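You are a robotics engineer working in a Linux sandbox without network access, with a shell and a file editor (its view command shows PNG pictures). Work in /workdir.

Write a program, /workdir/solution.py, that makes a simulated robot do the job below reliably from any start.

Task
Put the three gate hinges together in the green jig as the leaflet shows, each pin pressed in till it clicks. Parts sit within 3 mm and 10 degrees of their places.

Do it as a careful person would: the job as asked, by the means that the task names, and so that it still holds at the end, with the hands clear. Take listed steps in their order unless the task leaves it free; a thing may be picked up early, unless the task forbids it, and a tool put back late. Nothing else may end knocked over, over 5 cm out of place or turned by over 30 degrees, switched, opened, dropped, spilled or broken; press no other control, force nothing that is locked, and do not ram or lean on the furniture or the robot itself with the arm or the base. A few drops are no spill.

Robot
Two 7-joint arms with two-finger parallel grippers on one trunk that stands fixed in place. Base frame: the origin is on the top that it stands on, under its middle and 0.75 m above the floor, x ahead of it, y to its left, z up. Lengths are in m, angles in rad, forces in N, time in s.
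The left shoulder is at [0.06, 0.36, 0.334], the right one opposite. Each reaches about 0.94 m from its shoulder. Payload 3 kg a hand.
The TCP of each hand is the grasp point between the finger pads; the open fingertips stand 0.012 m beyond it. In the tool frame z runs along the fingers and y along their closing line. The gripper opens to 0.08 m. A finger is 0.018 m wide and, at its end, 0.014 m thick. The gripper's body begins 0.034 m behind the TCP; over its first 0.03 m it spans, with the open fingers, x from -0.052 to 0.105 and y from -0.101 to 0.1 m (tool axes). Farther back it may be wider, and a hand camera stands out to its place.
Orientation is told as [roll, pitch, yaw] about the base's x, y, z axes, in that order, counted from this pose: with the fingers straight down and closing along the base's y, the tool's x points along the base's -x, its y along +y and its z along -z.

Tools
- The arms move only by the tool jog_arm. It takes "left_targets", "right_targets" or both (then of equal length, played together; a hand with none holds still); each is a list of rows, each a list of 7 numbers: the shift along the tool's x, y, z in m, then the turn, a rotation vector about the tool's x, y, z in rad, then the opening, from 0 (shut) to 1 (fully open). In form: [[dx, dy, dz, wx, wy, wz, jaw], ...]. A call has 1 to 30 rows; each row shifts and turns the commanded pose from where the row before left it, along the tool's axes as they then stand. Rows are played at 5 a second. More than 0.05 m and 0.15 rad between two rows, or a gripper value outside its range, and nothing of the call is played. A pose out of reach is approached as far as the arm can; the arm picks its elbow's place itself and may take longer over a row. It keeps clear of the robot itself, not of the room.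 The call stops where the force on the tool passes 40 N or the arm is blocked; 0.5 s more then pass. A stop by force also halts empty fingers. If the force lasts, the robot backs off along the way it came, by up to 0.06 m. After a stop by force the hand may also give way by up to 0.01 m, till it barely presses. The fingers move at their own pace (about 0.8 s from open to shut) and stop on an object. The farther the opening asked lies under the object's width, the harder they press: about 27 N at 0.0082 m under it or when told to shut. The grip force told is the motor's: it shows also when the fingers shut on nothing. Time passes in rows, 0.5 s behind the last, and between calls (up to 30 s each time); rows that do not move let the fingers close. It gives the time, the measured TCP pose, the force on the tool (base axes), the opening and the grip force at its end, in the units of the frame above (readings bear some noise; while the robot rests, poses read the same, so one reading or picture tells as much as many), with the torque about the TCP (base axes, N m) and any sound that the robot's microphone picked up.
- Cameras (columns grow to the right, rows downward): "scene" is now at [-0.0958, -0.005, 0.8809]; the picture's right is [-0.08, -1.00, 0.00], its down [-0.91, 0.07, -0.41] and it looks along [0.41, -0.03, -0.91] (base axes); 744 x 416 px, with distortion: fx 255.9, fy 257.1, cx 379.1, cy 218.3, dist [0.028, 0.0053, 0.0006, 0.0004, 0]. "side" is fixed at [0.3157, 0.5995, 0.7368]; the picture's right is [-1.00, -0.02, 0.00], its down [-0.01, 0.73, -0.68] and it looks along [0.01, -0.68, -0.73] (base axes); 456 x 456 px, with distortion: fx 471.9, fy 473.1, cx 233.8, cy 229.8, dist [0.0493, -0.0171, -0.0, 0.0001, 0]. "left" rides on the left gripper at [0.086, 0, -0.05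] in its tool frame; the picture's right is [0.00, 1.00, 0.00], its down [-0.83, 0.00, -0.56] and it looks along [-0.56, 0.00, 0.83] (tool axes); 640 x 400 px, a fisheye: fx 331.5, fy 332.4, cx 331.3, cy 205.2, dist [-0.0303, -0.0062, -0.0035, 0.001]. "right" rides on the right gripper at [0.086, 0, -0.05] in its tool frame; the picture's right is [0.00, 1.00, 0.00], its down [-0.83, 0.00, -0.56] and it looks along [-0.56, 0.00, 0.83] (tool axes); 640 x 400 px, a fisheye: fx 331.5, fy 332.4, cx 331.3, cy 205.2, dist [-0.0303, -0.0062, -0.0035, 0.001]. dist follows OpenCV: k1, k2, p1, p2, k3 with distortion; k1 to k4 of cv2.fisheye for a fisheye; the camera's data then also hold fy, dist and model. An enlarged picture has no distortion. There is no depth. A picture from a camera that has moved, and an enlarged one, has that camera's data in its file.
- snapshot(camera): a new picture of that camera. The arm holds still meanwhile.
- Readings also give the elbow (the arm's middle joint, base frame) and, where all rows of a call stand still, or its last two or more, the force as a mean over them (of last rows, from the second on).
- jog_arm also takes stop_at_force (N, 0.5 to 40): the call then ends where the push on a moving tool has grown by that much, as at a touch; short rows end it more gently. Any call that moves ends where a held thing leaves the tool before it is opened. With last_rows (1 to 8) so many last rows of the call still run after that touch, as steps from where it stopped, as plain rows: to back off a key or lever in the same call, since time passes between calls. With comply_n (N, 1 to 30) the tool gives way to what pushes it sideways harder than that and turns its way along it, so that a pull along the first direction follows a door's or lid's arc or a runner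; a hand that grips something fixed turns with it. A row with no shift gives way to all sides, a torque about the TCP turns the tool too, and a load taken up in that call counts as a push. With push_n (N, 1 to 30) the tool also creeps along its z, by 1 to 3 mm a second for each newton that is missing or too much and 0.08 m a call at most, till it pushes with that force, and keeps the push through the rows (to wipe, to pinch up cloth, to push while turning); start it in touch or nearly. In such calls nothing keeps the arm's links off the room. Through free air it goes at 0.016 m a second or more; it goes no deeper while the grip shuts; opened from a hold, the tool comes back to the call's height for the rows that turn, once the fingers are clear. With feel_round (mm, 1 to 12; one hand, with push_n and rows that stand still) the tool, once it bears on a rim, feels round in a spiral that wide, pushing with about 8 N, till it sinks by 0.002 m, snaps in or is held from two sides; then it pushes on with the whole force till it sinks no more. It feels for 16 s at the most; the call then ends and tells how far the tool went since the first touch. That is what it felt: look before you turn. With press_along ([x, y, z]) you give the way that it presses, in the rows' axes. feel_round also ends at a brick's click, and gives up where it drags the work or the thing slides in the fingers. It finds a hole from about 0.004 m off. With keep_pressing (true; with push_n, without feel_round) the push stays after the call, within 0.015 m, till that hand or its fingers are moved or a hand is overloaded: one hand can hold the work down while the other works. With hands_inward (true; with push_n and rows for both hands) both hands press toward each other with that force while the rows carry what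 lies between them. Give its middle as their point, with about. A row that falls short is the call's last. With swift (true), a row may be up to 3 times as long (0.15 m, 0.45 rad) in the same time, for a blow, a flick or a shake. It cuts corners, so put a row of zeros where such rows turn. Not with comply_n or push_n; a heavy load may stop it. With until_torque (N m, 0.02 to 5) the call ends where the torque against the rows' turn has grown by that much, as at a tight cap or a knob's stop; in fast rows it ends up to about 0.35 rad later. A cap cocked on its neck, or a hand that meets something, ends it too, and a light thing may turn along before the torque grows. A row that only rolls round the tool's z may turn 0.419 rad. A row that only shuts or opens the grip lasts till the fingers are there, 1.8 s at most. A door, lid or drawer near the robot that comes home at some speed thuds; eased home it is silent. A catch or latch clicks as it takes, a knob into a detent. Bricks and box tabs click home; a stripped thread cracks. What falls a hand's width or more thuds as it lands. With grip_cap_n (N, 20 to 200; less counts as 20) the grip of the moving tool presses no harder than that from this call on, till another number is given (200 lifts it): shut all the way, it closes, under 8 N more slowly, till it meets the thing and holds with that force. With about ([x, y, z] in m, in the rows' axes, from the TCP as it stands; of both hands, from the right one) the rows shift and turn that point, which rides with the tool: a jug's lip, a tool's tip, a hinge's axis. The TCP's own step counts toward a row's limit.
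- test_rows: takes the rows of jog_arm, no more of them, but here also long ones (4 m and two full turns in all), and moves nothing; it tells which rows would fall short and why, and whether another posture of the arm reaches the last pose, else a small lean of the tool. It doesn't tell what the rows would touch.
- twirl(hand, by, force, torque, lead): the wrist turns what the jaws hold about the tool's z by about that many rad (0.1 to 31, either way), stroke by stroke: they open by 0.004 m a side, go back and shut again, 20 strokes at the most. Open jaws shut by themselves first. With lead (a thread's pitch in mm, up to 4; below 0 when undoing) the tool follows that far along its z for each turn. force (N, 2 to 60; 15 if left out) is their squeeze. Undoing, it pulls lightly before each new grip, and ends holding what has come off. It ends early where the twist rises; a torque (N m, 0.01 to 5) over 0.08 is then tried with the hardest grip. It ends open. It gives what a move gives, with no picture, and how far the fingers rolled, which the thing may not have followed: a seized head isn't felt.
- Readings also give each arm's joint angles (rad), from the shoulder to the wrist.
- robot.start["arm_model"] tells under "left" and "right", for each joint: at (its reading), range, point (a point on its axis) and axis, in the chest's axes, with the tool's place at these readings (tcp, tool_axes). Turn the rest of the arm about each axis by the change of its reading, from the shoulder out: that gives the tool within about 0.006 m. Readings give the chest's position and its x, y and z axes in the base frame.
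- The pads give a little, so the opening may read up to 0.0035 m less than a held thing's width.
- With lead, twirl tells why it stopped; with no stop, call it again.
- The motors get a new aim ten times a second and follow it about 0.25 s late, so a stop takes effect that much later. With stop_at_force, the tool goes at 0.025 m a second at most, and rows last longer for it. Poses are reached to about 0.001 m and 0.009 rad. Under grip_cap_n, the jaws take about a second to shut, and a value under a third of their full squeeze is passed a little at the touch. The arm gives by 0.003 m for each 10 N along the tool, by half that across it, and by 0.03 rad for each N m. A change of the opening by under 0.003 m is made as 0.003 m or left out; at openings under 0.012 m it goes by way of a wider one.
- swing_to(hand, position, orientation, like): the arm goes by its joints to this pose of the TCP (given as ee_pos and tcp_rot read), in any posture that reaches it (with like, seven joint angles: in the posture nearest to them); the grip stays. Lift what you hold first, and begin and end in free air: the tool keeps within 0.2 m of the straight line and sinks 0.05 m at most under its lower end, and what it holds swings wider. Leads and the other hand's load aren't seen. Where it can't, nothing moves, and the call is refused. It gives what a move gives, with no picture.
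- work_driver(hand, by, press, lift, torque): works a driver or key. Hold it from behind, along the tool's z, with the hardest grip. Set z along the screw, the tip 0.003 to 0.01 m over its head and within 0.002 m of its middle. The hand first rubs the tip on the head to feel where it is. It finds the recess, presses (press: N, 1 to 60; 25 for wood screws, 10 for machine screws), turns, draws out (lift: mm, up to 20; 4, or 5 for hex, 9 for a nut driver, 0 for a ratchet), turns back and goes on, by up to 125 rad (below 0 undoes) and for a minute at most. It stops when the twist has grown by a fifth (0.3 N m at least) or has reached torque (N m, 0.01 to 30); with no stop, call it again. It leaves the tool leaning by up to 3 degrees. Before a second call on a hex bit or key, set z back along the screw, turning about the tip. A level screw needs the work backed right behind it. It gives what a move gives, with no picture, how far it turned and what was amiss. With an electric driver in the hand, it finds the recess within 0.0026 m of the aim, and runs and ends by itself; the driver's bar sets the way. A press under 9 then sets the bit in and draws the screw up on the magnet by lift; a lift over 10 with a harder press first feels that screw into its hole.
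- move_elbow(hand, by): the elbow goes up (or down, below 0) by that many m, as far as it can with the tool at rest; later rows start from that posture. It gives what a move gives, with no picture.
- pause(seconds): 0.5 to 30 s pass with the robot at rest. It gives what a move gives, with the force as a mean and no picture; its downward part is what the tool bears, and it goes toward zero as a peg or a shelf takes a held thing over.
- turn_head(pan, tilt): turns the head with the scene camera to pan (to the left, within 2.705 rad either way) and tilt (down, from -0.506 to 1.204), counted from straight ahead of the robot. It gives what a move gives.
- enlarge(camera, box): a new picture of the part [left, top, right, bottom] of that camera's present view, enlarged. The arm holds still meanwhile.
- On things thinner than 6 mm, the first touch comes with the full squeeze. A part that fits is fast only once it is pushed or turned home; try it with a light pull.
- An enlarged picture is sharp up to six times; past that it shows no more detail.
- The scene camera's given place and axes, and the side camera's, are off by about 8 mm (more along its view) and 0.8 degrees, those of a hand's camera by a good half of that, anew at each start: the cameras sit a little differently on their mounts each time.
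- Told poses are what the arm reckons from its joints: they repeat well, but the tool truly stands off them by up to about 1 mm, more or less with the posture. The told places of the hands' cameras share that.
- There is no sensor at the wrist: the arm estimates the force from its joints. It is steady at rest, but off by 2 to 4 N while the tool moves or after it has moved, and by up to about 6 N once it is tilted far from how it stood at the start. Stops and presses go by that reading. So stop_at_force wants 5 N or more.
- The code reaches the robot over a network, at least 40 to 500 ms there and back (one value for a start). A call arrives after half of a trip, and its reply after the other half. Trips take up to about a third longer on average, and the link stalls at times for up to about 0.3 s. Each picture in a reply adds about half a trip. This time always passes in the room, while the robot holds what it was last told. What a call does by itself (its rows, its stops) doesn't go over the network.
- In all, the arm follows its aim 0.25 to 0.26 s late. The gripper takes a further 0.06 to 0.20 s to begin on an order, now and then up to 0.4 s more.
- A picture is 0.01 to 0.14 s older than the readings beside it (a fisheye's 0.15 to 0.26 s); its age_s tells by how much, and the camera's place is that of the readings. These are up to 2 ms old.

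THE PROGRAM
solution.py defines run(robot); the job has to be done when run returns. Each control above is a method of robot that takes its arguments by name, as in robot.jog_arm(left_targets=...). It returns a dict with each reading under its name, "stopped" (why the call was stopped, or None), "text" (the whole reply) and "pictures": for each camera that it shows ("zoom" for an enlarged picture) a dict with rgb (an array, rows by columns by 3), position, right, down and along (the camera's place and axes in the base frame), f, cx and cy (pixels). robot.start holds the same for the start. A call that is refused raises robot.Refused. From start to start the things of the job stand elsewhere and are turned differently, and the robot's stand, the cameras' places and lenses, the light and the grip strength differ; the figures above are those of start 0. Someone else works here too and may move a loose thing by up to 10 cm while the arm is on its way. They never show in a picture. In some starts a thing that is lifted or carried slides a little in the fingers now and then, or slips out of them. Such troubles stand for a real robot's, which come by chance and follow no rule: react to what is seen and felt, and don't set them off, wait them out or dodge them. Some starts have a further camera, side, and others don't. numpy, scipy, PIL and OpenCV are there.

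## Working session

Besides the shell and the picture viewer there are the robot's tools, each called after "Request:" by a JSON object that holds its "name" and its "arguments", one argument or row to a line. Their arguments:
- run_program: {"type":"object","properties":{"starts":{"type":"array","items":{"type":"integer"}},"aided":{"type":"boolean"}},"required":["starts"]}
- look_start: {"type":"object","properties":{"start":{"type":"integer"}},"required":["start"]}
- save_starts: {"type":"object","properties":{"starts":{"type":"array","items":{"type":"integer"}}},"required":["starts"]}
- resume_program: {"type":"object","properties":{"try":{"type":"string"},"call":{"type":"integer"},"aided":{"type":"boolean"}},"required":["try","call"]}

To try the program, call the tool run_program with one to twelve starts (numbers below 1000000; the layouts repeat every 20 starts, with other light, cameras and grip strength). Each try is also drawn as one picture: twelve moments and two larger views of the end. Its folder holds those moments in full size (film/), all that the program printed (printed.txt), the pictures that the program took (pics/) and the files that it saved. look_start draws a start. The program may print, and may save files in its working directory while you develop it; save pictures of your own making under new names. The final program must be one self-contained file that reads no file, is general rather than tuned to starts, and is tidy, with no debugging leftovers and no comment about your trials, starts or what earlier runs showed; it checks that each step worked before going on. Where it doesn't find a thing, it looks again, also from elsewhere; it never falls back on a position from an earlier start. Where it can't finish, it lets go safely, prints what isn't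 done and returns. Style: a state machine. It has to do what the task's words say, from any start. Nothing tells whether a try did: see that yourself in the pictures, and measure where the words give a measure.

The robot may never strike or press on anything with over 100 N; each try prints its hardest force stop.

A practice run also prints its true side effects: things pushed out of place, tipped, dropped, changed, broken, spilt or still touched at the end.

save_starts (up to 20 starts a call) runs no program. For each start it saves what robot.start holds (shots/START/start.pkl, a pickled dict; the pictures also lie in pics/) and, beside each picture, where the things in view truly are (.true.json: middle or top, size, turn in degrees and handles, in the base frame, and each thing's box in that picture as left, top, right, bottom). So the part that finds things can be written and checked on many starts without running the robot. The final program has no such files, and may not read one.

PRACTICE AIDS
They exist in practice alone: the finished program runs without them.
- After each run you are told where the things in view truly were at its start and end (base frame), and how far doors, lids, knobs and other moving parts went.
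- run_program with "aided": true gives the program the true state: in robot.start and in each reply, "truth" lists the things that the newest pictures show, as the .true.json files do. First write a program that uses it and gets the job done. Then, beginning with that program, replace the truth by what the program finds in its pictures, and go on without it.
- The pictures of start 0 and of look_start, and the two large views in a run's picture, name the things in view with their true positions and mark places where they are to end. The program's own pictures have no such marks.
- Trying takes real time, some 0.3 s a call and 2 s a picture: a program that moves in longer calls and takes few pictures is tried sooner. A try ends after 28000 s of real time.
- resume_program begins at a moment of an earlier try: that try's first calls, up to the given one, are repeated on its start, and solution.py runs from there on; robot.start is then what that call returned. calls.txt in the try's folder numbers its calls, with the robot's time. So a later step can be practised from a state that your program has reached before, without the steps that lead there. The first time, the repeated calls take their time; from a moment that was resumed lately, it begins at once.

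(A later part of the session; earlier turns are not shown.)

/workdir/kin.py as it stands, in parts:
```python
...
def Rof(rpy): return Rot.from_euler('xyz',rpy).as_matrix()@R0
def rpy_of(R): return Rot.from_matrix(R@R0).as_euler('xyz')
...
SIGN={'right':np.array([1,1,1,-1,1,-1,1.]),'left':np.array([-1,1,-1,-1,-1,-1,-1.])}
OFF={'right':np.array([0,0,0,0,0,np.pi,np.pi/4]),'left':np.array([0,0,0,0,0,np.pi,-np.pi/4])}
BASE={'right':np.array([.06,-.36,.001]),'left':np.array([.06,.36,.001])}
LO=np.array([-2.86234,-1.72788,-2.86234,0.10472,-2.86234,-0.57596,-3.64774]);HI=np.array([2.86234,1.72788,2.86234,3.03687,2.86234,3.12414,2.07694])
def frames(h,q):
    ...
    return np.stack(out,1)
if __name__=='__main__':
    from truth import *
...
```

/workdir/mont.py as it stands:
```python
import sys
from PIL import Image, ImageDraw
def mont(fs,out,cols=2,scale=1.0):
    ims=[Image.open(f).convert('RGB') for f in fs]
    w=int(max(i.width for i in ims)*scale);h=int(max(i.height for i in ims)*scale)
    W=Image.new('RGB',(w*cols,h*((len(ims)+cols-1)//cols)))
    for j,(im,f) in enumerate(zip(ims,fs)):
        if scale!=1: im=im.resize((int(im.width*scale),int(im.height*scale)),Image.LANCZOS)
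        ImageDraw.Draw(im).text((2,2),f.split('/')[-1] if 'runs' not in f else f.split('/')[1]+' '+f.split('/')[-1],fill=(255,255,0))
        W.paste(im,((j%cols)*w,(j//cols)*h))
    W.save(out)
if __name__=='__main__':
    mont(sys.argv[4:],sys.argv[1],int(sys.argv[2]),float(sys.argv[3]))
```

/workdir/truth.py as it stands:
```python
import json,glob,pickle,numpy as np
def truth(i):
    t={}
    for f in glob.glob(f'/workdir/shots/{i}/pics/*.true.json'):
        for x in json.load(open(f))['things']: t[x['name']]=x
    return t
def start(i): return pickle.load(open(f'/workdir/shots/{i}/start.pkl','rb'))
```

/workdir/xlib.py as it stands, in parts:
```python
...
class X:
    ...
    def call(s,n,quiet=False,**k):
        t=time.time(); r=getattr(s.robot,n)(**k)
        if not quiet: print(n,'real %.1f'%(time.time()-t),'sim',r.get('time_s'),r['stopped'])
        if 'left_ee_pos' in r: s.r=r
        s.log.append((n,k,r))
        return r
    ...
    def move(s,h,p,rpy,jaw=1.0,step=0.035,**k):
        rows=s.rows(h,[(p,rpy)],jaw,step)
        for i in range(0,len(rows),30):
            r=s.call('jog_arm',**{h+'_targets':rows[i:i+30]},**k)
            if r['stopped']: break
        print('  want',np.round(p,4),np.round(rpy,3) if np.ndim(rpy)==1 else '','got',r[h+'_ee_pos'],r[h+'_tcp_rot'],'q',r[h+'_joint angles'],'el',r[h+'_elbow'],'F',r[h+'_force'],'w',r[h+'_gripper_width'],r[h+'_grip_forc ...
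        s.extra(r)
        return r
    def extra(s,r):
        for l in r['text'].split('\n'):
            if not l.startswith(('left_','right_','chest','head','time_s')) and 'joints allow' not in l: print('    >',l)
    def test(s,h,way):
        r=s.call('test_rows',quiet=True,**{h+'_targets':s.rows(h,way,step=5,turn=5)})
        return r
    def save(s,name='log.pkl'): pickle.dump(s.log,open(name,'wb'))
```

```bash
cd /workdir; cat >> kin.py <<'E'

def rx(a): c,s=np.cos(a),np.sin(a); return np.array([[1,0,0],[0,c,-s],[0,s,c]])
def rz(a):
    a=np.asarray(a,float); c,s=np.cos(a),np.sin(a); M=np.zeros(a.shape+(3,3)); M[...,0,0]=c;M[...,0,1]=-s;M[...,1,0]=s;M[...,1,1]=c;M[...,2,2]=1; return M
def T_(M): return np.swapaxes(M,-1,-2)
def ik(h,p,R,q7=None,margin=0.0):
    if q7 is None: q7=np.linspace(LO[6],HI[6],240)
    t7=np.asarray(q7)*SIGN[h][6]+OFF[h][6]
    R7=R@rz(np.pi-OFF[h][6]).T
    R6=R7@T_(rx(AL[6])@rz(t7))
    W=p-0.207*R[:,2]-0.088*R6[:,:,0]
    S=BASE[h]+[0,0,0.333]
    w=np.einsum('nji,nj->ni',R6,S-W); L2=(w**2).sum(1)
    a,b=np.hypot(.316,.0825),np.hypot(.384,.0825)
    c=(a*a+b*b-L2)/(2*a*b); ok=np.abs(c)<1
    t4=-(np.pi-np.arccos(np.clip(c,-1,1))+np.arctan2(.0825,.316)+np.arctan2(.0825,.384))
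    R34=rx(AL[3])@rz(t4)
    v=np.einsum('nji,j->ni',R34,[-.0825,0,-.316])-[-.0825,.384,0]
    s5=w[:,2]/v[:,0]; ok&=np.abs(s5)<1
    out=[]
    for t5 in (np.arcsin(np.clip(s5,-1,1)),np.pi-np.arcsin(np.clip(s5,-1,1))):
        t6=np.arctan2(v[:,1],v[:,0]*np.cos(t5))-np.arctan2(w[:,1],w[:,0])
        R3=R6@T_(R34@rx(AL[4])@rz(t5)@rx(AL[5])@rz(t6))
        for sg in (1,-1):
            t2=sg*np.arccos(np.clip(R3[:,2,2],-1,1)); t1=np.arctan2(sg*R3[:,1,2],sg*R3[:,0,2]); t3=np.arctan2(sg*R3[:,2,1],-sg*R3[:,2,0])
            q=(np.stack([t1,t2,t3,t4,t5,t6,t7],1)-OFF[h])*SIGN[h]
            mid=(LO+HI)/2; q=(q-mid+np.pi)%(2*np.pi)-np.pi+mid
            out.append(q[ok&(q>LO+margin).all(1)&(q<HI-margin).all(1)])
    return np.concatenate(out)
SPH={0:[(0,0,.11,.062),(0,0,.05,.072),(-.08,0,.05,.075),(0.02,.04,0,.055),(0.02,-.04,0,.055)],
1:[(0,-.075,0,.055),(0,-.03,0,.058),(0,-.04,-.06,.055),(0,-.015,-.11,.057),(0,0,-.16,.057)],
2:[(0,0,.03,.058),(0,0,.075,.055),(0,-.06,.04,.055),(0,-.11,.015,.057),(0,-.16,0,.057)],
3:[(0,0,-.1,.057),(0.02,0.01,-.055,.055),(.0825,.06,0,.053),(.0825,.025,0,.055)],
4:[(0,0,.025,.055),(0,0,.06,.053),(-.0825,.1,0,.056),(-.06,.055,0.015,.054)],
5:[(0,0,-.22,.056),(0,.035,-.18,.045),(0,.07,-.13,.036),(0,.085,-.09,.034),(0,.09,-.05,.036),(0,.08,0,.048),(0,.04,0,.048)],
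6:[(0,0,.005,.049),(.045,0,.005,.047),(.088,.04,0,.043),(.088,-.01,0,.045)],
7:[(0,0,.075,.044),(.04,.04,.083,.026),(.058,.058,.083,.022)],
8:[(0,y,z,r) for z,r in ((-.088,.028),(-.057,.024)) for y in (-.078,-.04,0,.04,.078)]+[(.086,0,-.05,.022),(.055,0,-.08,.014),(0,.045,0,.014),(0,-.045,0,.014),(0,.052,-.022,.014),(0,-.052,-.022,.014)]}
LINK=np.array([k for k in SPH for s in SPH[k]]); SP=np.array([s for k in SPH for s in SPH[k]],float); RAD=SP[:,3]
def spheres(h,q):
    F=frames(h,q)[:,LINK]
    return np.einsum('nkij,kj->nki',F[...,:3,:3],SP[:,:3])+F[...,:3,3]
PI,PJ=np.nonzero(((LINK[:,None]<=2)&(LINK[None]>=5))|((LINK[:,None]==5)&(SP[:,None,2]<-.1)&(LINK[None]==8)))
def self_clear(h,q,which=False):
    C=spheres(h,q); d=np.linalg.norm(C[:,PI]-C[:,PJ],axis=2)-RAD[PI]-RAD[PJ]
    if which: k=d.argmin(1); return d.min(1),np.stack([LINK[PI[k]],LINK[PJ[k]]],1)
    return d.min(1)
def cross_clear(h,q,h2,q2,which=False):
    C=spheres(h,q);E=spheres(h2,q2)[0]
    d=np.linalg.norm(C[:,:,None]-E[None,None],axis=3)-RAD[:,None]-RAD[None]
    d=d.reshape(len(C),-1)
    if which: k=d.argmin(1); return d.min(1),np.stack([LINK[k//len(E)],LINK[k%len(E)]],1)
    return d.min(1)
E
python3 - <<'E'
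from kin import *
np.set_printoptions(precision=3,suppress=True,linewidth=200)
for h in ['left','right']:
    p=np.array([.3,-.05,.1]);R=Rof([.1,.2,.5]); q=ik(h,p,R); F=frames(h,q); print(len(q),np.abs(F[:,8,:3,3]-p).max(),np.abs(F[:,8,:3,:3]-R).max())
def nat(h,p,R):
    q=ik(h,np.array(p),R,np.linspace(LO[6],HI[6],2000),-0.1); k=np.argmin(np.abs(q[:,4])+np.abs(q[:,2])); return q[k]
print('natural posture boundary')
for p,yaw in [([.325,-.36,.12],0),([.343,-.36,.12],3.1),([.34,-.36,.093],3.1),([.34,-.36,.025],0),([.34,-.36,.025],1.57),([.34,-.36,.025],-1.57)]:
    q=nat('right',p,Rof([0,0,yaw])); print(p,yaw,q,self_clear('right',q,True))
print('best posture')
for px in [.3,.27,.24,.21,.18]:
    for yaw in [0,1.57,-1.57,3.1]:
        q=ik('right',np.array([px,-.36,.025]),Rof([0,0,yaw]))
        if not len(q): print(px,yaw,'none');continue
        d,w=self_clear('right',q,True); k=d.argmax(); print(px,yaw,len(q),q[k],'%.3f'%d[k],w[k])
print('cross')
ql=[-0.047, -0.293, -0.148, 2.391, -0.049, 1.042, -0.164]
for p,yaw in [([.22,.29,.102],0),([.22,.29,.117],1.57),([.22,.29,.045],3.1),([.22,.29,.16],0),([.22,.22,.045],0),([.233,.297,.16],0),([.233,.297,.16],3.1),([.164,.226,.16],0),([.164,.226,.16],1.57),([.164,.226,.16],3.1)]:
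    q=nat('right',p,Rof([0,0,yaw])); print(p,yaw,q,cross_clear('right',q,'left',ql,True))
E
```

```text
95 5.551115123125783e-16 1.7208456881689926e-15
141 8.049116928532385e-16 1.8041124150158794e-15
natural posture boundary
[0.325, -0.36, 0.12] 0 [ 0.214 -0.365 -0.342  3.137 -0.338  0.37   0.21 ] (array([0.053]), array([[2, 5]]))
[0.343, -0.36, 0.12] 3.1 [-0.001 -0.294  0.001  3.09   0.001  0.346 -3.101] (array([0.06]), array([[2, 5]]))
[0.34, -0.36, 0.093] 3.1 [-0.001 -0.155  0.002  3.091  0.001  0.206 -3.101] (array([0.06]), array([[2, 5]]))
[0.34, -0.36, 0.025] 0 [ 0.     0.231 -0.     3.022 -0.001 -0.111  0.001] (array([0.071]), array([[2, 5]]))
[0.34, -0.36, 0.025] 1.57 [ 0.     0.231 -0.001  3.022 -0.002 -0.111 -1.569] (array([0.071]), array([[2, 5]]))
[0.34, -0.36, 0.025] -1.57 [ 0.     0.231 -0.     3.022 -0.    -0.111  1.57 ] (array([0.071]), array([[2, 5]]))
best posture
0.3 0 280 [ 0.16   0.288  0.177  2.84   1.917 -0.053 -1.588] 0.062 [0 8]
0.3 1.57 280 [ 0.026  0.361 -0.134  2.647 -2.808 -0.145  1.143] 0.069 [0 8]
0.3 -1.57 253 [ 0.027  0.361 -0.139  2.648 -2.794 -0.144 -2.019] 0.069 [0 8]
0.3 3.1 249 [ 0.023  0.362 -0.113  2.642 -2.862 -0.146 -0.318] 0.126 [2 5]
0.27 0 158 [ 0.09   0.309  0.127  2.776  2.564 -0.071 -2.354] 0.032 [0 8]
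0.27 1.57 158 [-0.101  0.306 -0.128  2.783 -2.528 -0.067  0.736] 0.040 [0 8]
0.27 -1.57 181 [ 0.11   0.304  0.128  2.788  2.503 -0.064 -0.702] 0.040 [0 8]
0.27 3.1 182 [-0.072  0.313 -0.121  2.764 -2.632 -0.076 -0.654] 0.109 [0 7]
0.24 0 123 [ 0.207  0.279  0.021  2.851  2.654 -0.013 -2.426] 0.003 [0 8]
0.24 1.57 123 [ 0.13   0.287  0.032  2.83   2.797 -0.027  2.077] 0.011 [0 8]
0.24 -1.57 147 [ 0.192  0.281  0.025  2.847  2.679 -0.016 -0.893] 0.011 [0 8]
0.24 3.1 144 [-0.253  0.275 -0.007  2.864 -2.586 -0.003 -0.773] 0.080 [0 7]
0.21 0 80 [-0.68   0.249  0.268  2.983 -2.471  0.105  2.053] -0.026 [0 8]
0.21 1.57 80 [-0.252  0.258  0.047  2.918 -2.799  0.036  1.023] -0.018 [0 8]
0.21 -1.57 105 [-0.249  0.258  0.046  2.917 -2.803  0.036 -2.115] -0.018 [0 8]
0.21 3.1 104 [-0.203  0.26   0.033  2.911 -2.857  0.03  -0.414] 0.050 [1 7]
0.18 0 18 [ 0.423  0.237 -0.149  3.005  2.799  0.104 -2.522] -0.052 [0 8]
0.18 1.57 19 [-0.464  0.237  0.167  3.009 -2.772  0.108  0.903] -0.048 [0 8]
0.18 -1.57 39 [ 0.558  0.237 -0.213  3.019  2.715  0.12  -0.797] -0.048 [0 8]
0.18 3.1 37 [-0.487  0.237  0.178  3.012 -2.758  0.111 -0.654] 0.020 [1 7]
cross
[0.22, 0.29, 0.102] 0 [ 1.329  0.66   0.     1.73  -0.     0.752  1.329] (array([-0.015]), array([[5, 1]]))
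[0.22, 0.29, 0.117] 1.57 [ 1.328  0.633  0.001  1.732 -0.001  0.777 -0.24 ] (array([-0.018]), array([[5, 1]]))
[0.22, 0.29, 0.045] 3.1 [ 1.331  0.771 -0.002  1.705  0.002  0.666 -1.772] (array([0.012]), array([[5, 1]]))
[0.22, 0.29, 0.16] 0 [ 1.329  0.561  0.     1.728 -0.     0.852  1.329] (array([-0.012]), array([[5, 1]]))
[0.22, 0.22, 0.045] 0 [ 1.303  0.619 -0.001  2.     0.001  0.523  1.301] (array([0.059]), array([[5, 1]]))
[0.233, 0.297, 0.16] 0 [ 1.315  0.59  -0.002  1.68   0.002  0.872  1.312] (array([-0.01]), array([[5, 1]]))
[0.233, 0.297, 0.16] 3.1 [ 1.313  0.59   0.001  1.68  -0.001  0.872 -1.786] (array([-0.009]), array([[5, 1]]))
[0.164, 0.226, 0.16] 0 [ 1.395  0.367  0.001  2.048 -0.     0.726  1.395] (array([0.019]), array([[6, 1]]))
[0.164, 0.226, 0.16] 1.57 [ 1.393  0.367  0.002  2.048 -0.001  0.726 -0.174] (array([0.017]), array([[8, 1]]))
[0.164, 0.226, 0.16] 3.1 [ 1.398  0.367 -0.003  2.048  0.002  0.726 -1.706] (array([0.019]), array([[6, 1]]))
```

```bash
cd /workdir; python3 - <<'E'
s=open('kin.py').read()
a=s.index("if __name__"); b=s.index("def rx")
open('kin.py','w').write(s[:a]+s[b:])
E
cat > xlib2.py <<'E'
def best(h,p,R,near=None,w5=0.0):
    q=ik(h,np.array(p,float),R,np.linspace(LO[6],HI[6],1000),0.03)
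    c=np.abs(q[:,2])+np.abs(q[:,1]-0.1)*0.2+w5*np.abs(q[:,4])+20*np.maximum(0,0.04-self_clear(h,q))+3*np.maximum(0,.15-np.minimum(q-LO,HI-q)).sum(1)
    if near is not None: c=c*0.3+np.abs(q-near).max(1)
    return q[c.argmin()]
def swing(x,h,q,maxstep=9):
    q0=np.array(x.r[h+'_joint angles']); n=int(np.abs(q-q0).max()/maxstep)+1
    path=np.linspace(q0,q,30); C=spheres(h,path)
    print('path: self %.3f lowest %.3f ymax %.3f'%(self_clear(h,path).min(),(C[:,LINK>3,2]-RAD[LINK>3]).min(),(np.abs(C[...,1])+RAD).max()))
    for i in range(1,n+1):
        qi=q0+(q-q0)*i/n; F=frames(h,qi)[0,8]
        try:
            r=x.call('swing_to',hand=h,position=F[:3,3].tolist(),orientation=rpy_of(F[:3,:3]).tolist(),like=qi.tolist())
        except x.robot.Refused as e:
            print('REFUSED',e); return False
        print('  like',qi.round(3),'got',r[h+'_joint angles'],'pos',F[:3,3].round(4),r[h+'_ee_pos'],rpy_of(F[:3,:3]).round(3),r[h+'_tcp_rot']); x.extra(r)
    return True
def shot(x,h,box=None):
    if box is None: return x.call('snapshot',camera=h,quiet=True)
    return x.call('enlarge',camera=h,box=box,quiet=True)
np.set_printoptions(precision=3,suppress=True,linewidth=200)
E
cat xlib.py kin.py xlib2.py > solution.py; cat >> solution.py <<'E'
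def run(robot):
    x=X(robot)
    x.move('left',[0.50,0.28,0.36],[0,0,0])
    x.move('right',[0.66,-0.21,0.36],[0,0,0])
    x.move('left',[0.50,0.45,0.33],[0,0,0])
    x.move('right',[0.42,-0.30,0.36],[0,0,0])
    h='right'
    swing(x,h,best(h,[0.38,-0.36,0.2],Rof([0,0,1.5]),w5=1)); shot(x,h)
    q=best(h,[0.215,-0.421,0.10],Rof([0,0,np.pi-0.35])); print(q)
    swing(x,h,q); shot(x,h)
    shot(x,h,[270,170,390,290])
    for z in [0.08,0.06,0.045]:
        x.move(h,[0.215,-0.421,z],[0,0,np.pi-0.35],jaw=.5)
    shot(x,h); shot(x,h,[270,240,390,360])
    x.move(h,[0.215,-0.421,0.10],[0,0,np.pi-0.35],jaw=.5)
    for px in [0.2,0.19,0.18,0.17]:
        print(px,x.test(h,[([px,-0.40,0.10],[0,0,np.pi-0.35]),([px,-0.40,0.025],[0,0,np.pi-0.35])])['text'])
    for z in [0.13,0.16,0.2]:
        print(z,x.test(h,[([0.215,-0.421,z],[0,0,np.pi-0.35])])['text'])
    x.move(h,[0.29,-0.436,0.10],[0,0,np.pi-0.35],jaw=.5)
    shot(x,h); shot(x,h,[270,240,390,360])
    x.move(h,[0.30,-0.377,0.10],[0,0,np.pi-0.35],jaw=.5)
    shot(x,h)
    swing(x,h,best(h,[0.38,-0.36,0.2],Rof([0,0,1.5]),w5=1))
    for yaw in [-1.5,-0.37,1.2,2.7]:
        swing(x,h,best(h,[0.30,-0.034,0.16],Rof([0,0,yaw]),w5=1)); shot(x,h)
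    x.save()
E
```

```text
(no output)
```

Request:
{"name": "run_program", "arguments": {
  "starts": [0],
  "aided": true
}}

```text
start 0: the program ran to its end; ended at 51 s after 36 calls; force stops 0; side effects: none; picture: runs/005_start0/film.png
truly, at the start (base frame, m): hinge jig middle [0.299, -0.034, 0.014], turned -21.0 degrees; small lower leaf middle [0.23, 0.148, 0.032], turned -95.0 degrees; small nylon washer middle [0.211, -0.421, 0.023], turned -101.0 degrees; small upper leaf middle [0.374, 0.277, 0.039], turned -95.0 degrees; medium lower leaf middle [0.245, 0.287, 0.036], turned -95.0 degrees; medium nylon washer middle [0.234, -0.303, 0.023], turned -101.0 degrees; medium upper leaf middle [0.365, 0.207, 0.043], turned -95.0 degrees; large lower leaf middle [0.243, 0.217, 0.039], turned -95.0 degrees; large nylon washer middle [0.223, -0.362, 0.023], turned -101.0 degrees; large upper leaf middle [0.356, 0.138, 0.048], turned -95.0 degrees; small hinge pin middle [0.301, -0.377, 0.037], turned -11.0 degrees; medium hinge pin middle [0.29, -0.436, 0.037], turned -11.0 degrees; large hinge pin middle [0.313, -0.318, 0.037], turned -11.0 degrees; hinge leaflet middle [0.58, -0.191, 0.133], turned -92.0 degrees; hinge leaf board middle [0.3, 0.212, 0.006], turned -95.0 degrees
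truly, at the end (base frame, m): hinge jig middle [0.299, -0.034, 0.014], turned -21.0 degrees; small lower leaf middle [0.23, 0.148, 0.032], turned -95.0 degrees; small nylon washer middle [0.211, -0.421, 0.023], turned -101.0 degrees; small upper leaf middle [0.374, 0.277, 0.039], turned -95.0 degrees; medium lower leaf middle [0.245, 0.287, 0.036], turned -95.0 degrees; medium nylon washer middle [0.234, -0.303, 0.023], turned -101.0 degrees; medium upper leaf middle [0.365, 0.207, 0.043], turned -95.0 degrees; large lower leaf middle [0.243, 0.217, 0.039], turned -95.0 degrees; large nylon washer middle [0.223, -0.362, 0.023], turned -101.0 degrees; large upper leaf middle [0.356, 0.138, 0.048], turned -95.0 degrees; small hinge pin middle [0.301, -0.377, 0.037], turned -11.0 degrees; medium hinge pin middle [0.29, -0.436, 0.037], turned -11.0 degrees; large hinge pin middle [0.313, -0.318, 0.037], turned -11.0 degrees; hinge leaf board middle [0.3, 0.212, 0.006], turned -95.0 degrees; hinge leaflet middle [0.58, -0.191, 0.133], turned -92.0 degrees; hinge pin board middle [0.262, -0.369, 0.014], turned -101.0 degrees
 and 0.925 rad; another posture of the arm reaches the last pose)
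0.2 right hand would fall short: row 1 (row 1: the arm would meet the robot's body; short by 0.129 m and 0.925 rad; no clear posture reaches the last pose from here; it does with the tool turned by [-0.087, -0.244, 0.0] rad about the base axes)
jog_arm real 0.7 sim 24.6 None
  want [ 0.29  -0.436  0.1  ] [0.    0.    2.792] got [0.3317, -0.3784, 0.1651] [-0.003, 0.002, 1.874] q [0.726, -0.895, -1.096, 3.033, -1.03, 0.946, -1.265] el [-0.0581, -0.5628, 0.561] F [2.3, 1.4, -0.3] w 0.04 0.1
    > right hand out of reach, approached as far as the arm can: row 1 (row 1: the arm would meet the robot's body; short by 0.014 m and 0.14 rad)
jog_arm real 0.9 sim 26.8 None
  want [ 0.3   -0.377  0.1  ] [0.    0.    2.792] got [0.3317, -0.3784, 0.1651] [-0.003, 0.002, 1.874] q [0.726, -0.895, -1.096, 3.033, -1.03, 0.946, -1.265] el [-0.0581, -0.5628, 0.561] F [2.1, 1.4, -0.1] w 0.04 0.0
    > right hand out of reach, approached as far as the arm can: row 1 (row 1: the arm would meet the robot's body; short by 0.01 m and 0.14 rad)
path: self 0.009 lowest 0.151 ymax 0.659
swing_to real 1.8 sim 30.3 None
  like [ 0.002 -0.487 -0.002  2.943 -0.002  0.686 -1.499] got [0.019, -0.487, -0.024, 2.943, -0.016, 0.686, -1.491] pos [ 0.38 -0.36  0.2 ] [0.3803, -0.3601, 0.1999] [0.  0.  1.5] [0.0, -0.001, 1.501]
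path: self 0.083 lowest 0.146 ymax 0.525
swing_to real 3.3 sim 34.5 None
  like [ 1.968 -0.193 -1.086  2.699 -0.326  0.557 -3.613] got [1.957, -0.185, -1.072, 2.697, -0.312, 0.56, -3.623] pos [ 0.3   -0.034  0.16 ] [0.3002, -0.0339, 0.1602] [ 0.   0.  -1.5] [-0.002, -0.004, -1.499]
path: self 0.117 lowest 0.146 ymax 0.461
swing_to real 6.3 sim 42.8 None
  like [ 0.916 -0.097  0.021  2.709  0.004  0.53   1.303] got [0.993, -0.098, -0.058, 2.709, -0.021, 0.531, 1.325] pos [ 0.3   -0.034  0.16 ] [0.2998, -0.0342, 0.1602] [ 0.   -0.   -0.37] [-0.002, -0.004, -0.372]
path: self 0.117 lowest 0.146 ymax 0.458
swing_to real 2.5 sim 46.5 None
  like [ 0.955 -0.097 -0.02   2.709 -0.004  0.53  -0.261] got [1.063, -0.098, -0.131, 2.71, -0.021, 0.527, -0.255] pos [ 0.3   -0.034  0.16 ] [0.3, -0.0341, 0.16] [-0.  -0.   1.2] [0.002, -0.002, 1.206]
path: self 0.117 lowest 0.146 ymax 0.459
swing_to real 2.3 sim 50.2 None
  like [ 0.946 -0.097 -0.01   2.709 -0.002  0.53  -1.762] got [1.019, -0.094, -0.087, 2.707, -0.01, 0.534, -1.754] pos [ 0.3   -0.034  0.16 ] [0.3003, -0.0341, 0.1597] [-0.   0.   2.7] [0.004, -0.003, 2.697]
```

```bash
cd /workdir; cat $(ls -d runs/* | tail -1)/printed.txt | cut -c1-400; ls $(ls -d runs/* | tail -1) $(ls -d runs/* | tail -1)/pics
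```

```text
jog_arm real 1.2 sim 1.5 None
  want [0.5  0.28 0.36] [0 0 0] got [0.5, 0.2798, 0.3602] [0.0, 0.0, 0.0] q [0.099, -0.325, 0.075, 2.344, 0.026, 1.121, 0.159] el [0.037, 0.3559, 0.6599] F [-0.1, -1.0, 1.0] w 0.08 0.0
jog_arm real 0.8 sim 2.7 None
  want [ 0.66 -0.21  0.36] [0 0 0] got [0.6596, -0.2103, 0.3595] [-0.001, 0.0, -0.002] q [0.183, 0.195, 0.068, 1.745, -0.014, 1.203, 0.255] el [0.199, -0.3288, 0.6283] F [0.8, 0.3, -2.3] w 0.08 0.0
jog_arm real 1.2 sim 4.7 None
  want [0.5  0.45 0.33] [0 0 0] got [0.5, 0.4506, 0.3301] [-0.004, 0.0, 0.0] q [-0.047, -0.293, -0.148, 2.391, -0.047, 1.042, -0.166] el [0.0462, 0.3719, 0.66] F [-0.2, -1.6, -1.3] w 0.08 0.1
jog_arm real 2.2 sim 8.0 None
  want [ 0.42 -0.3   0.36] [0 0 0] got [0.4202, -0.3001, 0.359] [-0.001, 0.0, 0.0] q [0.143, -0.593, 0.019, 2.571, 0.012, 1.164, 0.155] el [-0.047, -0.3739, 0.6421] F [0.2, -0.6, -1.1] w 0.08 0.1
path: self 0.083 lowest 0.186 ymax 0.490
swing_to real 3.4 sim 12.1 None
  like [ 0.002 -0.487 -0.002  2.943 -0.002  0.686 -1.499] got [0.017, -0.487, -0.024, 2.943, -0.01, 0.689, -1.494] pos [ 0.38 -0.36  0.2 ] [0.3798, -0.3602, 0.2] [0.  0.  1.5] [0.003, -0.003, 1.499]
[ 0.898 -0.138 -1.083  2.936  2.712 -0.297  0.581]
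path: self 0.000 lowest 0.084 ymax 0.548
REFUSED it found no way there; nothing moved
jog_arm real 1.9 sim 16.4 None
  want [ 0.215 -0.421  0.08 ] [0.    0.    2.792] got [0.3317, -0.3782, 0.165] [-0.003, 0.002, 1.876] q [0.728, -0.897, -1.098, 3.033, -1.031, 0.948, -1.264] el [-0.058, -0.5641, 0.5609] F [2.0, 1.4, -0.2] w 0.04 0.1
    > right hand out of reach, approached as far as the arm can: row 4 (row 4: the arm would meet the robot's body; short by 0.021 m and 0.122 rad)
jog_arm real 0.9 sim 17.5 None
  want [ 0.215 -0.421  0.06 ] [0.    0.    2.792] got [0.3317, -0.3784, 0.1651] [-0.003, 0.004, 1.874] q [0.726, -0.895, -1.096, 3.033, -1.03, 0.946, -1.265] el [-0.0581, -0.5628, 0.561] F [2.1, 1.5, -0.3] w 0.04 0.0
    > right hand out of reach, approached as far as the arm can: row 1 (row 1: the arm would meet the robot's body; short by 0.023 m and 0.122 rad)
jog_arm real 1.0 sim 18.6 None
  want [ 0.215 -0.421  0.045] [0.    0.    2.792] got [0.3317, -0.3784, 0.1651] [-0.003, 0.004, 1.874] q [0.726, -0.895, -1.096, 3.033, -1.03, 0.946, -1.265] el [-0.0581, -0.5628, 0.561] F [2.1, 1.4, -0.2] w 0.04 0.1
    > right hand out of reach, approached as far as the arm can: row 1 (row 1: the arm would meet the robot's body; short by 0.025 m and 0.14 rad)
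jog_arm real 0.9 sim 20.9 None
  want [ 0.215 -0.421  0.1  ] [0.    0.    2.792] got [0.3317, -0.3784, 0.1651] [-0.003, 0.002, 1.874] q [0.726, -0.895, -1.096, 3.033, -1.03, 0.946, -1.265] el [-0.0581, -0.5628, 0.561] F [2.1, 1.4, -0.2] w 0.04 0.2
    > right hand out of reach, approached as far as the arm can: row 1 (row 1: the arm would meet the robot's body; short by 0.02 m and 0.14 rad)
0.2 right hand would fall short: row 1, 2 (row 1: the arm would meet the robot's body; short by 0.148 m and 0.925 rad; no clear posture reaches the last pose from here; it does with the tool turned by [-0.105, 0.244, 0.0] rad about the base axes)
0.19 right hand would fall short: row 1, 2 (row 1: the arm would meet the robot's body; short by 0.157 m and 0.925 rad; no clear posture reaches the last pose from here; it does with the tool turned by [-0.227, 0.471, 0.0] rad about the base axes)
0.18 right hand would fall short: row 1, 2 (row 1: the arm would meet the robot's body; short by 0.166 m and 0.925 rad; no clear posture reaches the last pose from here; it does with the tool turned by [0.175, 0.489, 0.0] rad about the base axes)
0.17 right hand would fall short: row 1, 2 (row 1: the arm would meet the robot's body; short by 0.176 m and 0.925 rad; no clear posture reaches the last pose from here)
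0.13 right hand would fall short: row 1 (row 1: the arm would meet the robot's body; short by 0.129 m and 0.925 rad; another posture of the arm reaches the last pose)
0.16 right hand would fall short: row 1 (row 1: the arm would meet the robot's body; short by 0.124 m and 0.925 rad; another posture of the arm reaches the last pose)
0.2 right hand would fall short: row 1 (row 1: the arm would meet the robot's body; short by 0.129 m and 0.925 rad; no clear posture reaches the last pose from here; it does with the tool turned by [-0.087, -0.244, 0.0] rad about the base axes)
jog_arm real 0.7 sim 24.6 None
  want [ 0.29  -0.436  0.1  ] [0.    0.    2.792] got [0.3317, -0.3784, 0.1651] [-0.003, 0.002, 1.874] q [0.726, -0.895, -1.096, 3.033, -1.03, 0.946, -1.265] el [-0.0581, -0.5628, 0.561] F [2.3, 1.4, -0.3] w 0.04 0.1
    > right hand out of reach, approached as far as the arm can: row 1 (row 1: the arm would meet the robot's body; short by 0.014 m and 0.14 rad)
jog_arm real 0.9 sim 26.8 None
  want [ 0.3   -0.377  0.1  ] [0.    0.    2.792] got [0.3317, -0.3784, 0.1651] [-0.003, 0.002, 1.874] q [0.726, -0.895, -1.096, 3.033, -1.03, 0.946, -1.265] el [-0.0581, -0.5628, 0.561] F [2.1, 1.4, -0.1] w 0.04 0.0
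    > right hand out of reach, approached as far as the arm can: row 1 (row 1: the arm would meet the robot's body; short by 0.01 m and 0.14 rad)
path: self 0.009 lowest 0.151 ymax 0.659
swing_to real 1.8 sim 30.3 None
  like [ 0.002 -0.487 -0.002  2.943 -0.002  0.686 -1.499] got [0.019, -0.487, -0.024, 2.943, -0.016, 0.686, -1.491] pos [ 0.38 -0.36  0.2 ] [0.3803, -0.3601, 0.1999] [0.  0.  1.5] [0.0, -0.001, 1.501]
path: self 0.083 lowest 0.146 ymax 0.525
swing_to real 3.3 sim 34.5 None
  like [ 1.968 -0.193 -1.086  2.699 -0.326  0.557 -3.613] got [1.957, -0.185, -1.072, 2.697, -0.312, 0.56, -3.623] pos [ 0.3   -0.034  0.16 ] [0.3002, -0.0339, 0.1602] [ 0.   0.  -1.5] [-0.002, -0.004, -1.499]
path: self 0.117 lowest 0.146 ymax 0.461
swing_to real 6.3 sim 42.8 None
  like [ 0.916 -0.097  0.021  2.709  0.004  0.53   1.303] got [0.993, -0.098, -0.058, 2.709, -0.021, 0.531, 1.325] pos [ 0.3   -0.034  0.16 ] [0.2998, -0.0342, 0.1602] [ 0.   -0.   -0.37] [-0.002, -0.004, -0.372]
path: self 0.117 lowest 0.146 ymax 0.458
swing_to real 2.5 sim 46.5 None
  like [ 0.955 -0.097 -0.02   2.709 -0.004  0.53  -0.261] got [1.063, -0.098, -0.131, 2.71, -0.021, 0.527, -0.255] pos [ 0.3   -0.034  0.16 ] [0.3, -0.0341, 0.16] [-0.  -0.   1.2] [0.002, -0.002, 1.206]
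path: self 0.117 lowest 0.146 ymax 0.459
swing_to real 2.3 sim 50.2 None
  like [ 0.946 -0.097 -0.01   2.709 -0.002  0.53  -1.762] got [1.019, -0.094, -0.087, 2.707, -0.01, 0.534, -1.754] pos [ 0.3   -0.034  0.16 ] [0.3003, -0.0341, 0.1597] [-0.   0.   2.7] [0.004, -0.003, 2.697]
runs/005_start0:
calls.txt
film
film.png
log.pkl
pics
printed.txt
solution.py

runs/005_start0/pics:
000_left.json
000_left.png
000_right.json
000_right.png
000_scene.json
000_scene.png
000_side.json
000_side.png
007_right.json
007_right.png
009_right.json
009_right.png
011_zoom.json
011_zoom.png
016_right.json
016_right.png
017_zoom.json
017_zoom.png
028_right.json
028_right.png
029_zoom.json
029_zoom.png
031_right.json
031_right.png
035_right.json
035_right.png
038_right.json
038_right.png
040_right.json
040_right.png
043_right.json
043_right.png
```

```bash
cd /workdir; cat >> kin.py <<'E'
def jac(h,q):
    F=frames(h,q); ax=F[:,1:8,:3,2]*SIGN[h][None,:,None]
    J=np.concatenate([np.cross(ax,F[:,8:9,:3,3]-F[:,1:8,:3,3]),ax],2)
    return F,T_(J)
def follow(h,q,p,R,n=20):
    q=np.array(q,float)[None]; F=frames(h,q)[0,8]; p0=F[:3,3]; w=Rot.from_matrix(R@F[:3,:3].T).as_rotvec(); Ra=F[:3,:3]
    for i in list(range(1,n+1))+[n]:
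        F,J=jac(h,q); pt=p0+(p-p0)*i/n; Rt=Rot.from_rotvec(w*i/n).as_matrix()@Ra
        e=np.r_[pt-F[0,8,:3,3],Rot.from_matrix(Rt@F[0,8,:3,:3].T).as_rotvec()]
        q=q+np.linalg.pinv(J[0])@e
    return q[0]
E
python3 - <<'E'
from kin import *
np.set_printoptions(precision=3,suppress=True,linewidth=200)
seq=[('left',[0.099, -0.297, 0.075, 2.398, 0.026, 1.04, 0.159],[([.33,.22,.33],0,[0.255, -0.819, 0.208, 2.779, 0.161, 1.175, 0.335]),([.33,.22,.18],0,[0.265, -0.496, 0.274, 3.0, 0.22, 0.634, 0.33]),([.3,-.03,.18],-1.2,[0.564, -0.014, 0.457, 2.532, 0.014, 0.621, -0.194]),([.3,-.03,.08],-1.94,[0.548, 0.286, 0.417, 2.522, -0.323, 0.372, -0.693])]),
('left',[0.099, -0.325, 0.075, 2.344, 0.026, 1.121, 0.159],[([.5,.45,.33],0,[-0.047, -0.293, -0.148, 2.391, -0.049, 1.042, -0.164])]),
('right',[0.183, 0.195, 0.068, 1.745, -0.014, 1.203, 0.255],[([.42,-.25,.36],0,[0.204, -0.559, 0.082, 2.543, 0.047, 1.154, 0.257])])]
for h,q,l in seq:
    for p,yaw,qq in l:
        print(follow(h,q,np.array(p),Rof([0,0,yaw])),np.array(qq)); q=qq
print(self_clear('right',[0.728, -0.897, -1.098, 3.033, -1.031, 0.948, -1.264],True),self_clear('right',[0.688, -1.251, -0.939, 3.028, -0.909, 1.321, 0.581],True))
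C=spheres('right',[0.688, -1.251, -0.939, 3.028, -0.909, 1.321, 0.581])[0]; k=(C[:,1]-RAD).argmin(); print(C[k],RAD[k],LINK[k])
E
cd runs/005_start0/pics; python3 ../../../mont.py /workdir/pics/z.png 2 1.2 007_right.png 035_right.png 038_right.png 040_right.png 043_right.png 029_zoom.png
```

```text
[ 0.255 -0.816  0.205  2.775  0.161  1.176  0.334] [ 0.255 -0.819  0.208  2.779  0.161  1.175  0.335]
[ 0.264 -0.495  0.275  3.002  0.22   0.63   0.328] [ 0.265 -0.496  0.274  3.     0.22   0.634  0.33 ]
[ 0.561 -0.012  0.459  2.53   0.009  0.622 -0.188] [ 0.564 -0.014  0.457  2.532  0.014  0.621 -0.194]
[ 0.554  0.285  0.413  2.524 -0.315  0.373 -0.694] [ 0.548  0.286  0.417  2.522 -0.323  0.372 -0.693]
[-0.045 -0.295 -0.149  2.393 -0.05   1.041 -0.162] [-0.047 -0.293 -0.148  2.391 -0.049  1.042 -0.164]
[ 0.209 -0.556  0.078  2.54   0.045  1.157  0.257] [ 0.204 -0.559  0.082  2.543  0.047  1.154  0.257]
(array([0.009]), array([[1, 5]])) (array([0.032]), array([[1, 5]]))
[-0.107 -0.629  0.434] 0.053 4
```

View /workdir/pics/z.png

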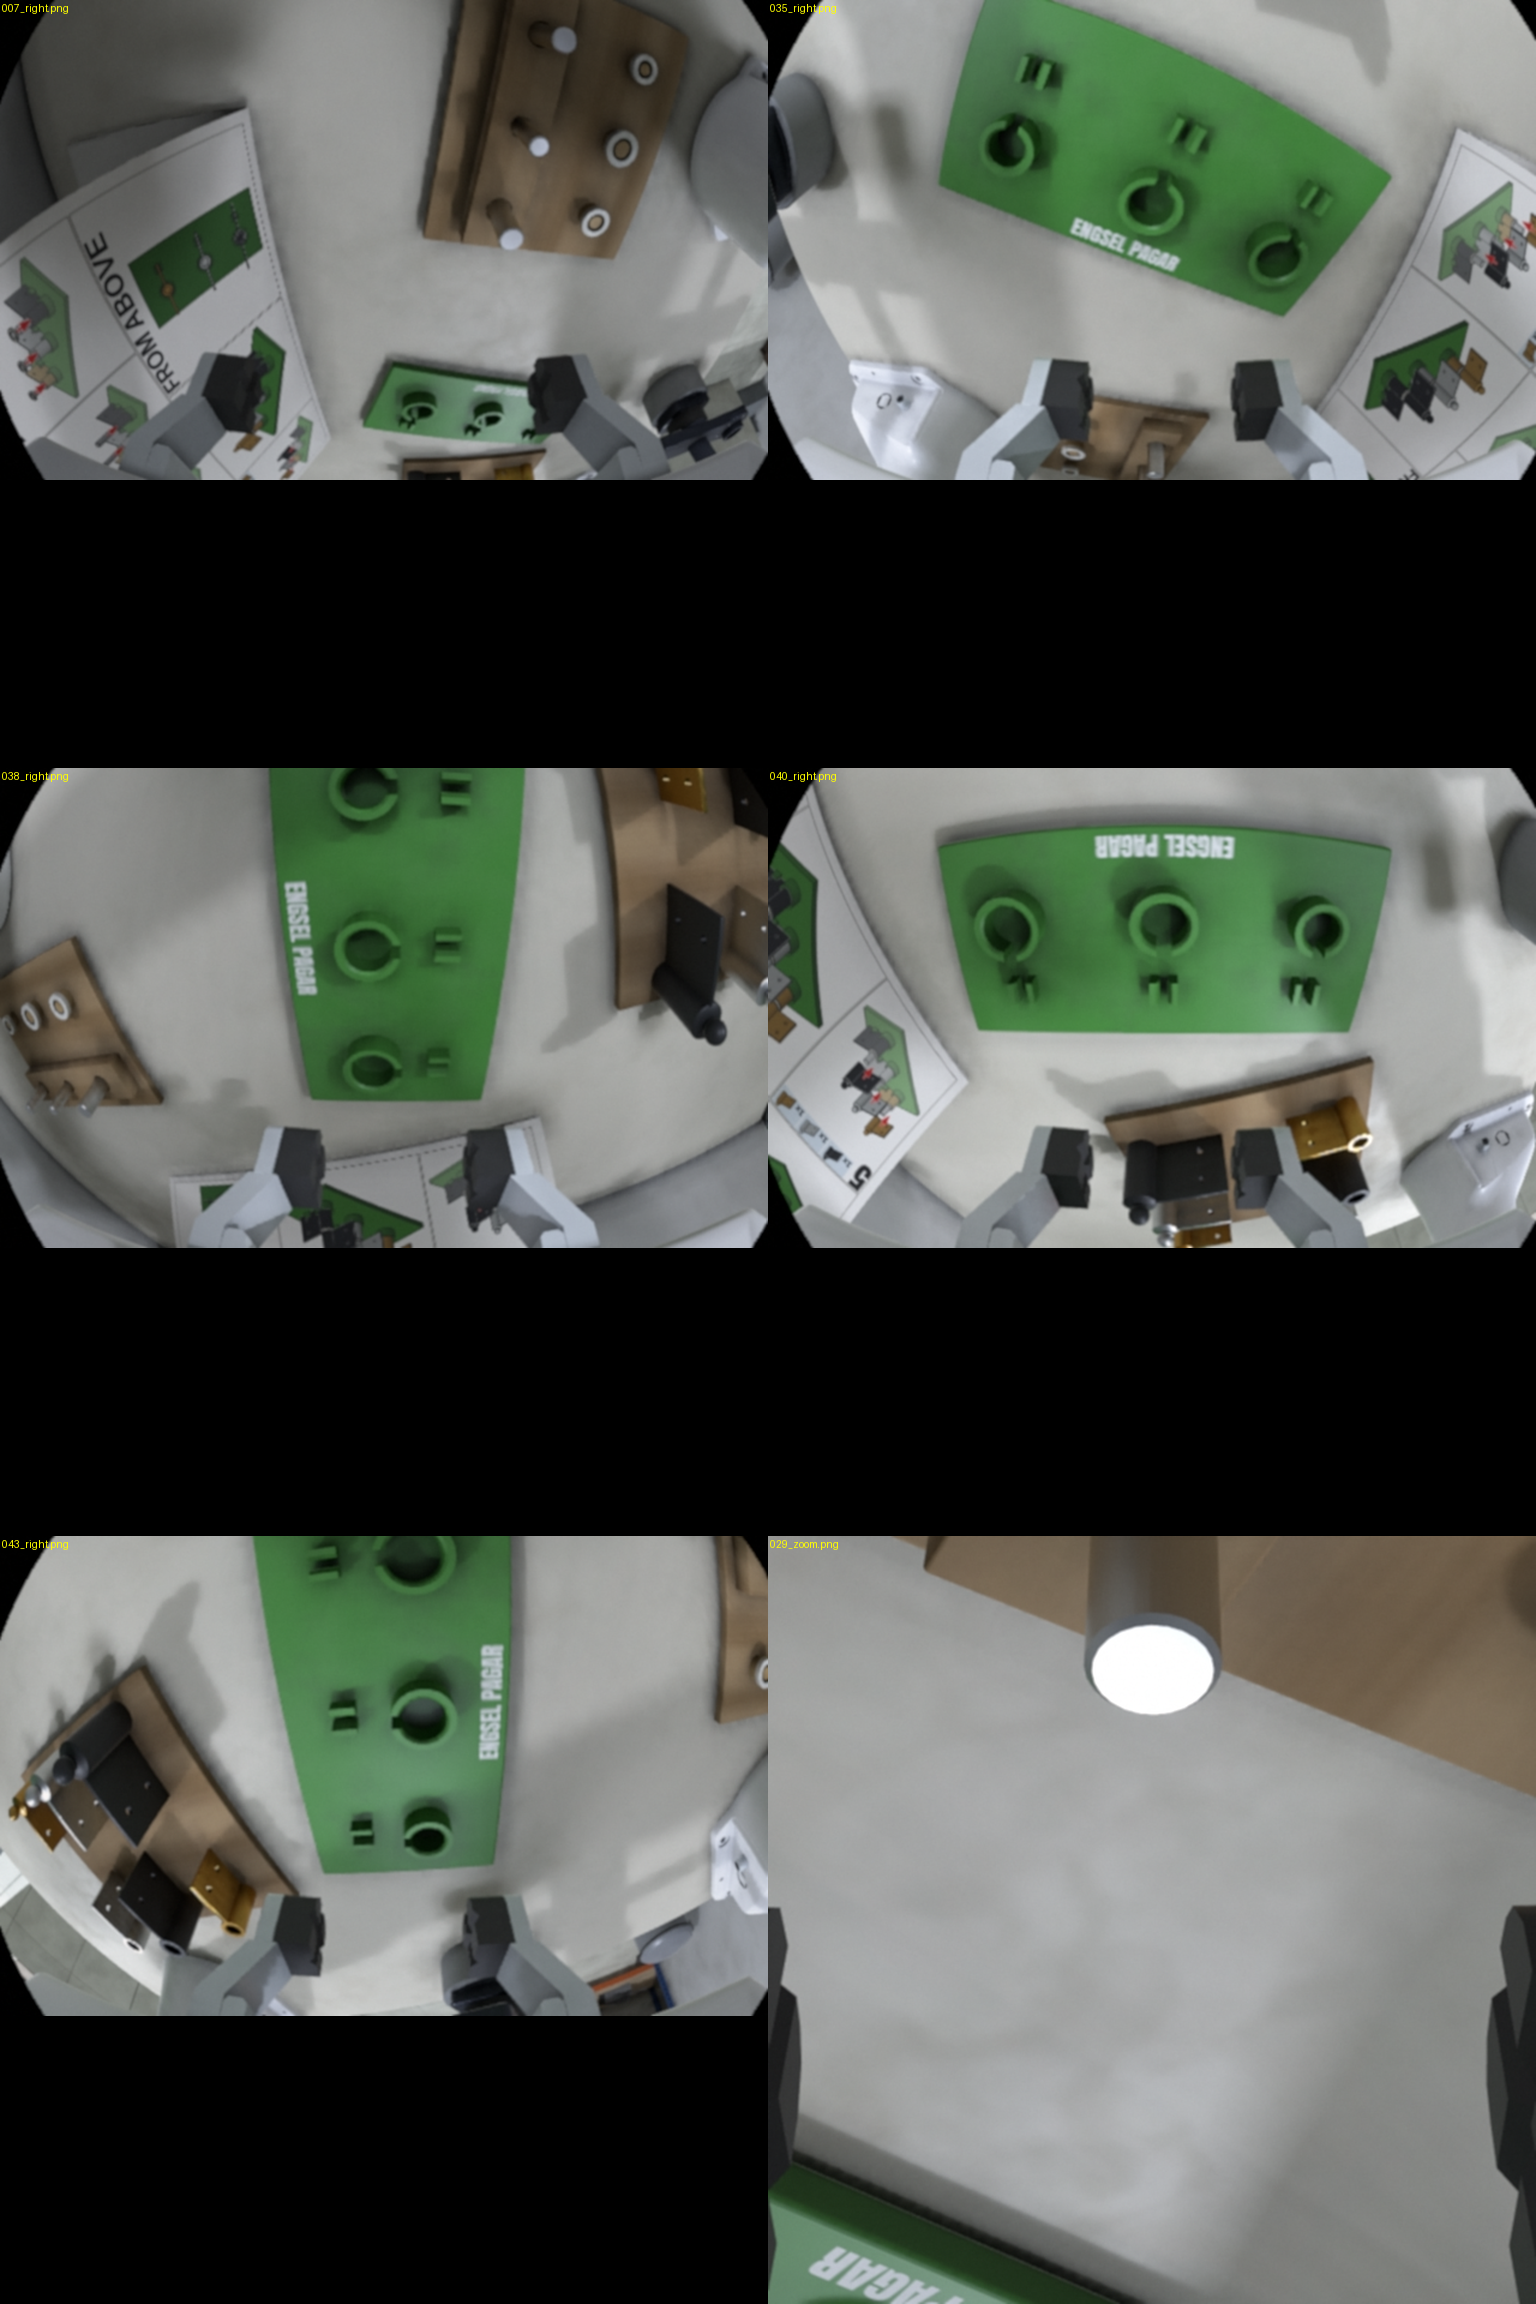

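```bash
cd /workdir; cat > cam0.py <<'E'
import numpy as np, cv2
def proj(p,X):
    Rm=np.array([p['right'],p['down'],p['along']]); c=(np.asarray(X)-p['position'])@Rm.T
    if p.get('model')=='fisheye':
        r=np.hypot(c[...,0],c[...,1])+1e-12; th=np.arctan2(r,c[...,2]); k=p['dist']; d=th*(1+k[0]*th**2+k[1]*th**4+k[2]*th**6+k[3]*th**8)/r
        x,y=c[...,0]*d,c[...,1]*d
    else:
        x,y=c[...,0]/c[...,2],c[...,1]/c[...,2]
        if 'dist' in p:
            k=p['dist'];r2=x*x+y*y;d=1+k[0]*r2+k[1]*r2*r2
            x,y=x*d+2*k[2]*x*y+k[3]*(r2+2*x*x),y*d+k[2]*(r2+2*y*y)+2*k[3]*x*y
    return np.stack([x*p['f']+p['cx'],y*p.get('fy',p['f'])+p['cy']],-1)
E
python3 - <<'E'
from cam0 import *
from truth import *
from PIL import Image
tiles=[]
def line(im,p,a,b,col,s,o):
    u=(proj(p,np.linspace(a,b,12))-o)*s
    cv2.polylines(im,[u.astype(np.int32)],False,col,1,cv2.LINE_AA)
for i,c in [(13,'scene'),(2,'scene'),(6,'scene'),(18,'scene'),(11,'scene'),(3,'scene'),(0,'side'),(1,'scene')]:
    p=start(i)['pictures'][c]; u=proj(p,[0.0,0,.08]); s=2; o=(u-90).astype(int)
    im=np.array(Image.fromarray(p['rgb']).crop((*o,*(o+180))).resize((360,360),Image.BICUBIC))
    for z,col in [(0,(255,0,0)),(0.1,(255,255,0))]:
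        for x in (-.05,0,.05): line(im,p,[x,-.05,z],[x,.05,z],col,s,o)
        line(im,p,[-.05,0,z],[.05,0,z],col,s,o)
    line(im,p,[0,0,0],[0,0,.3],(0,255,255),s,o)
    tiles.append(im)
Image.fromarray(np.vstack([np.hstack(tiles[:4]),np.hstack(tiles[4:])])).save('pics/z.png')
E
```

```text
(no output)
```

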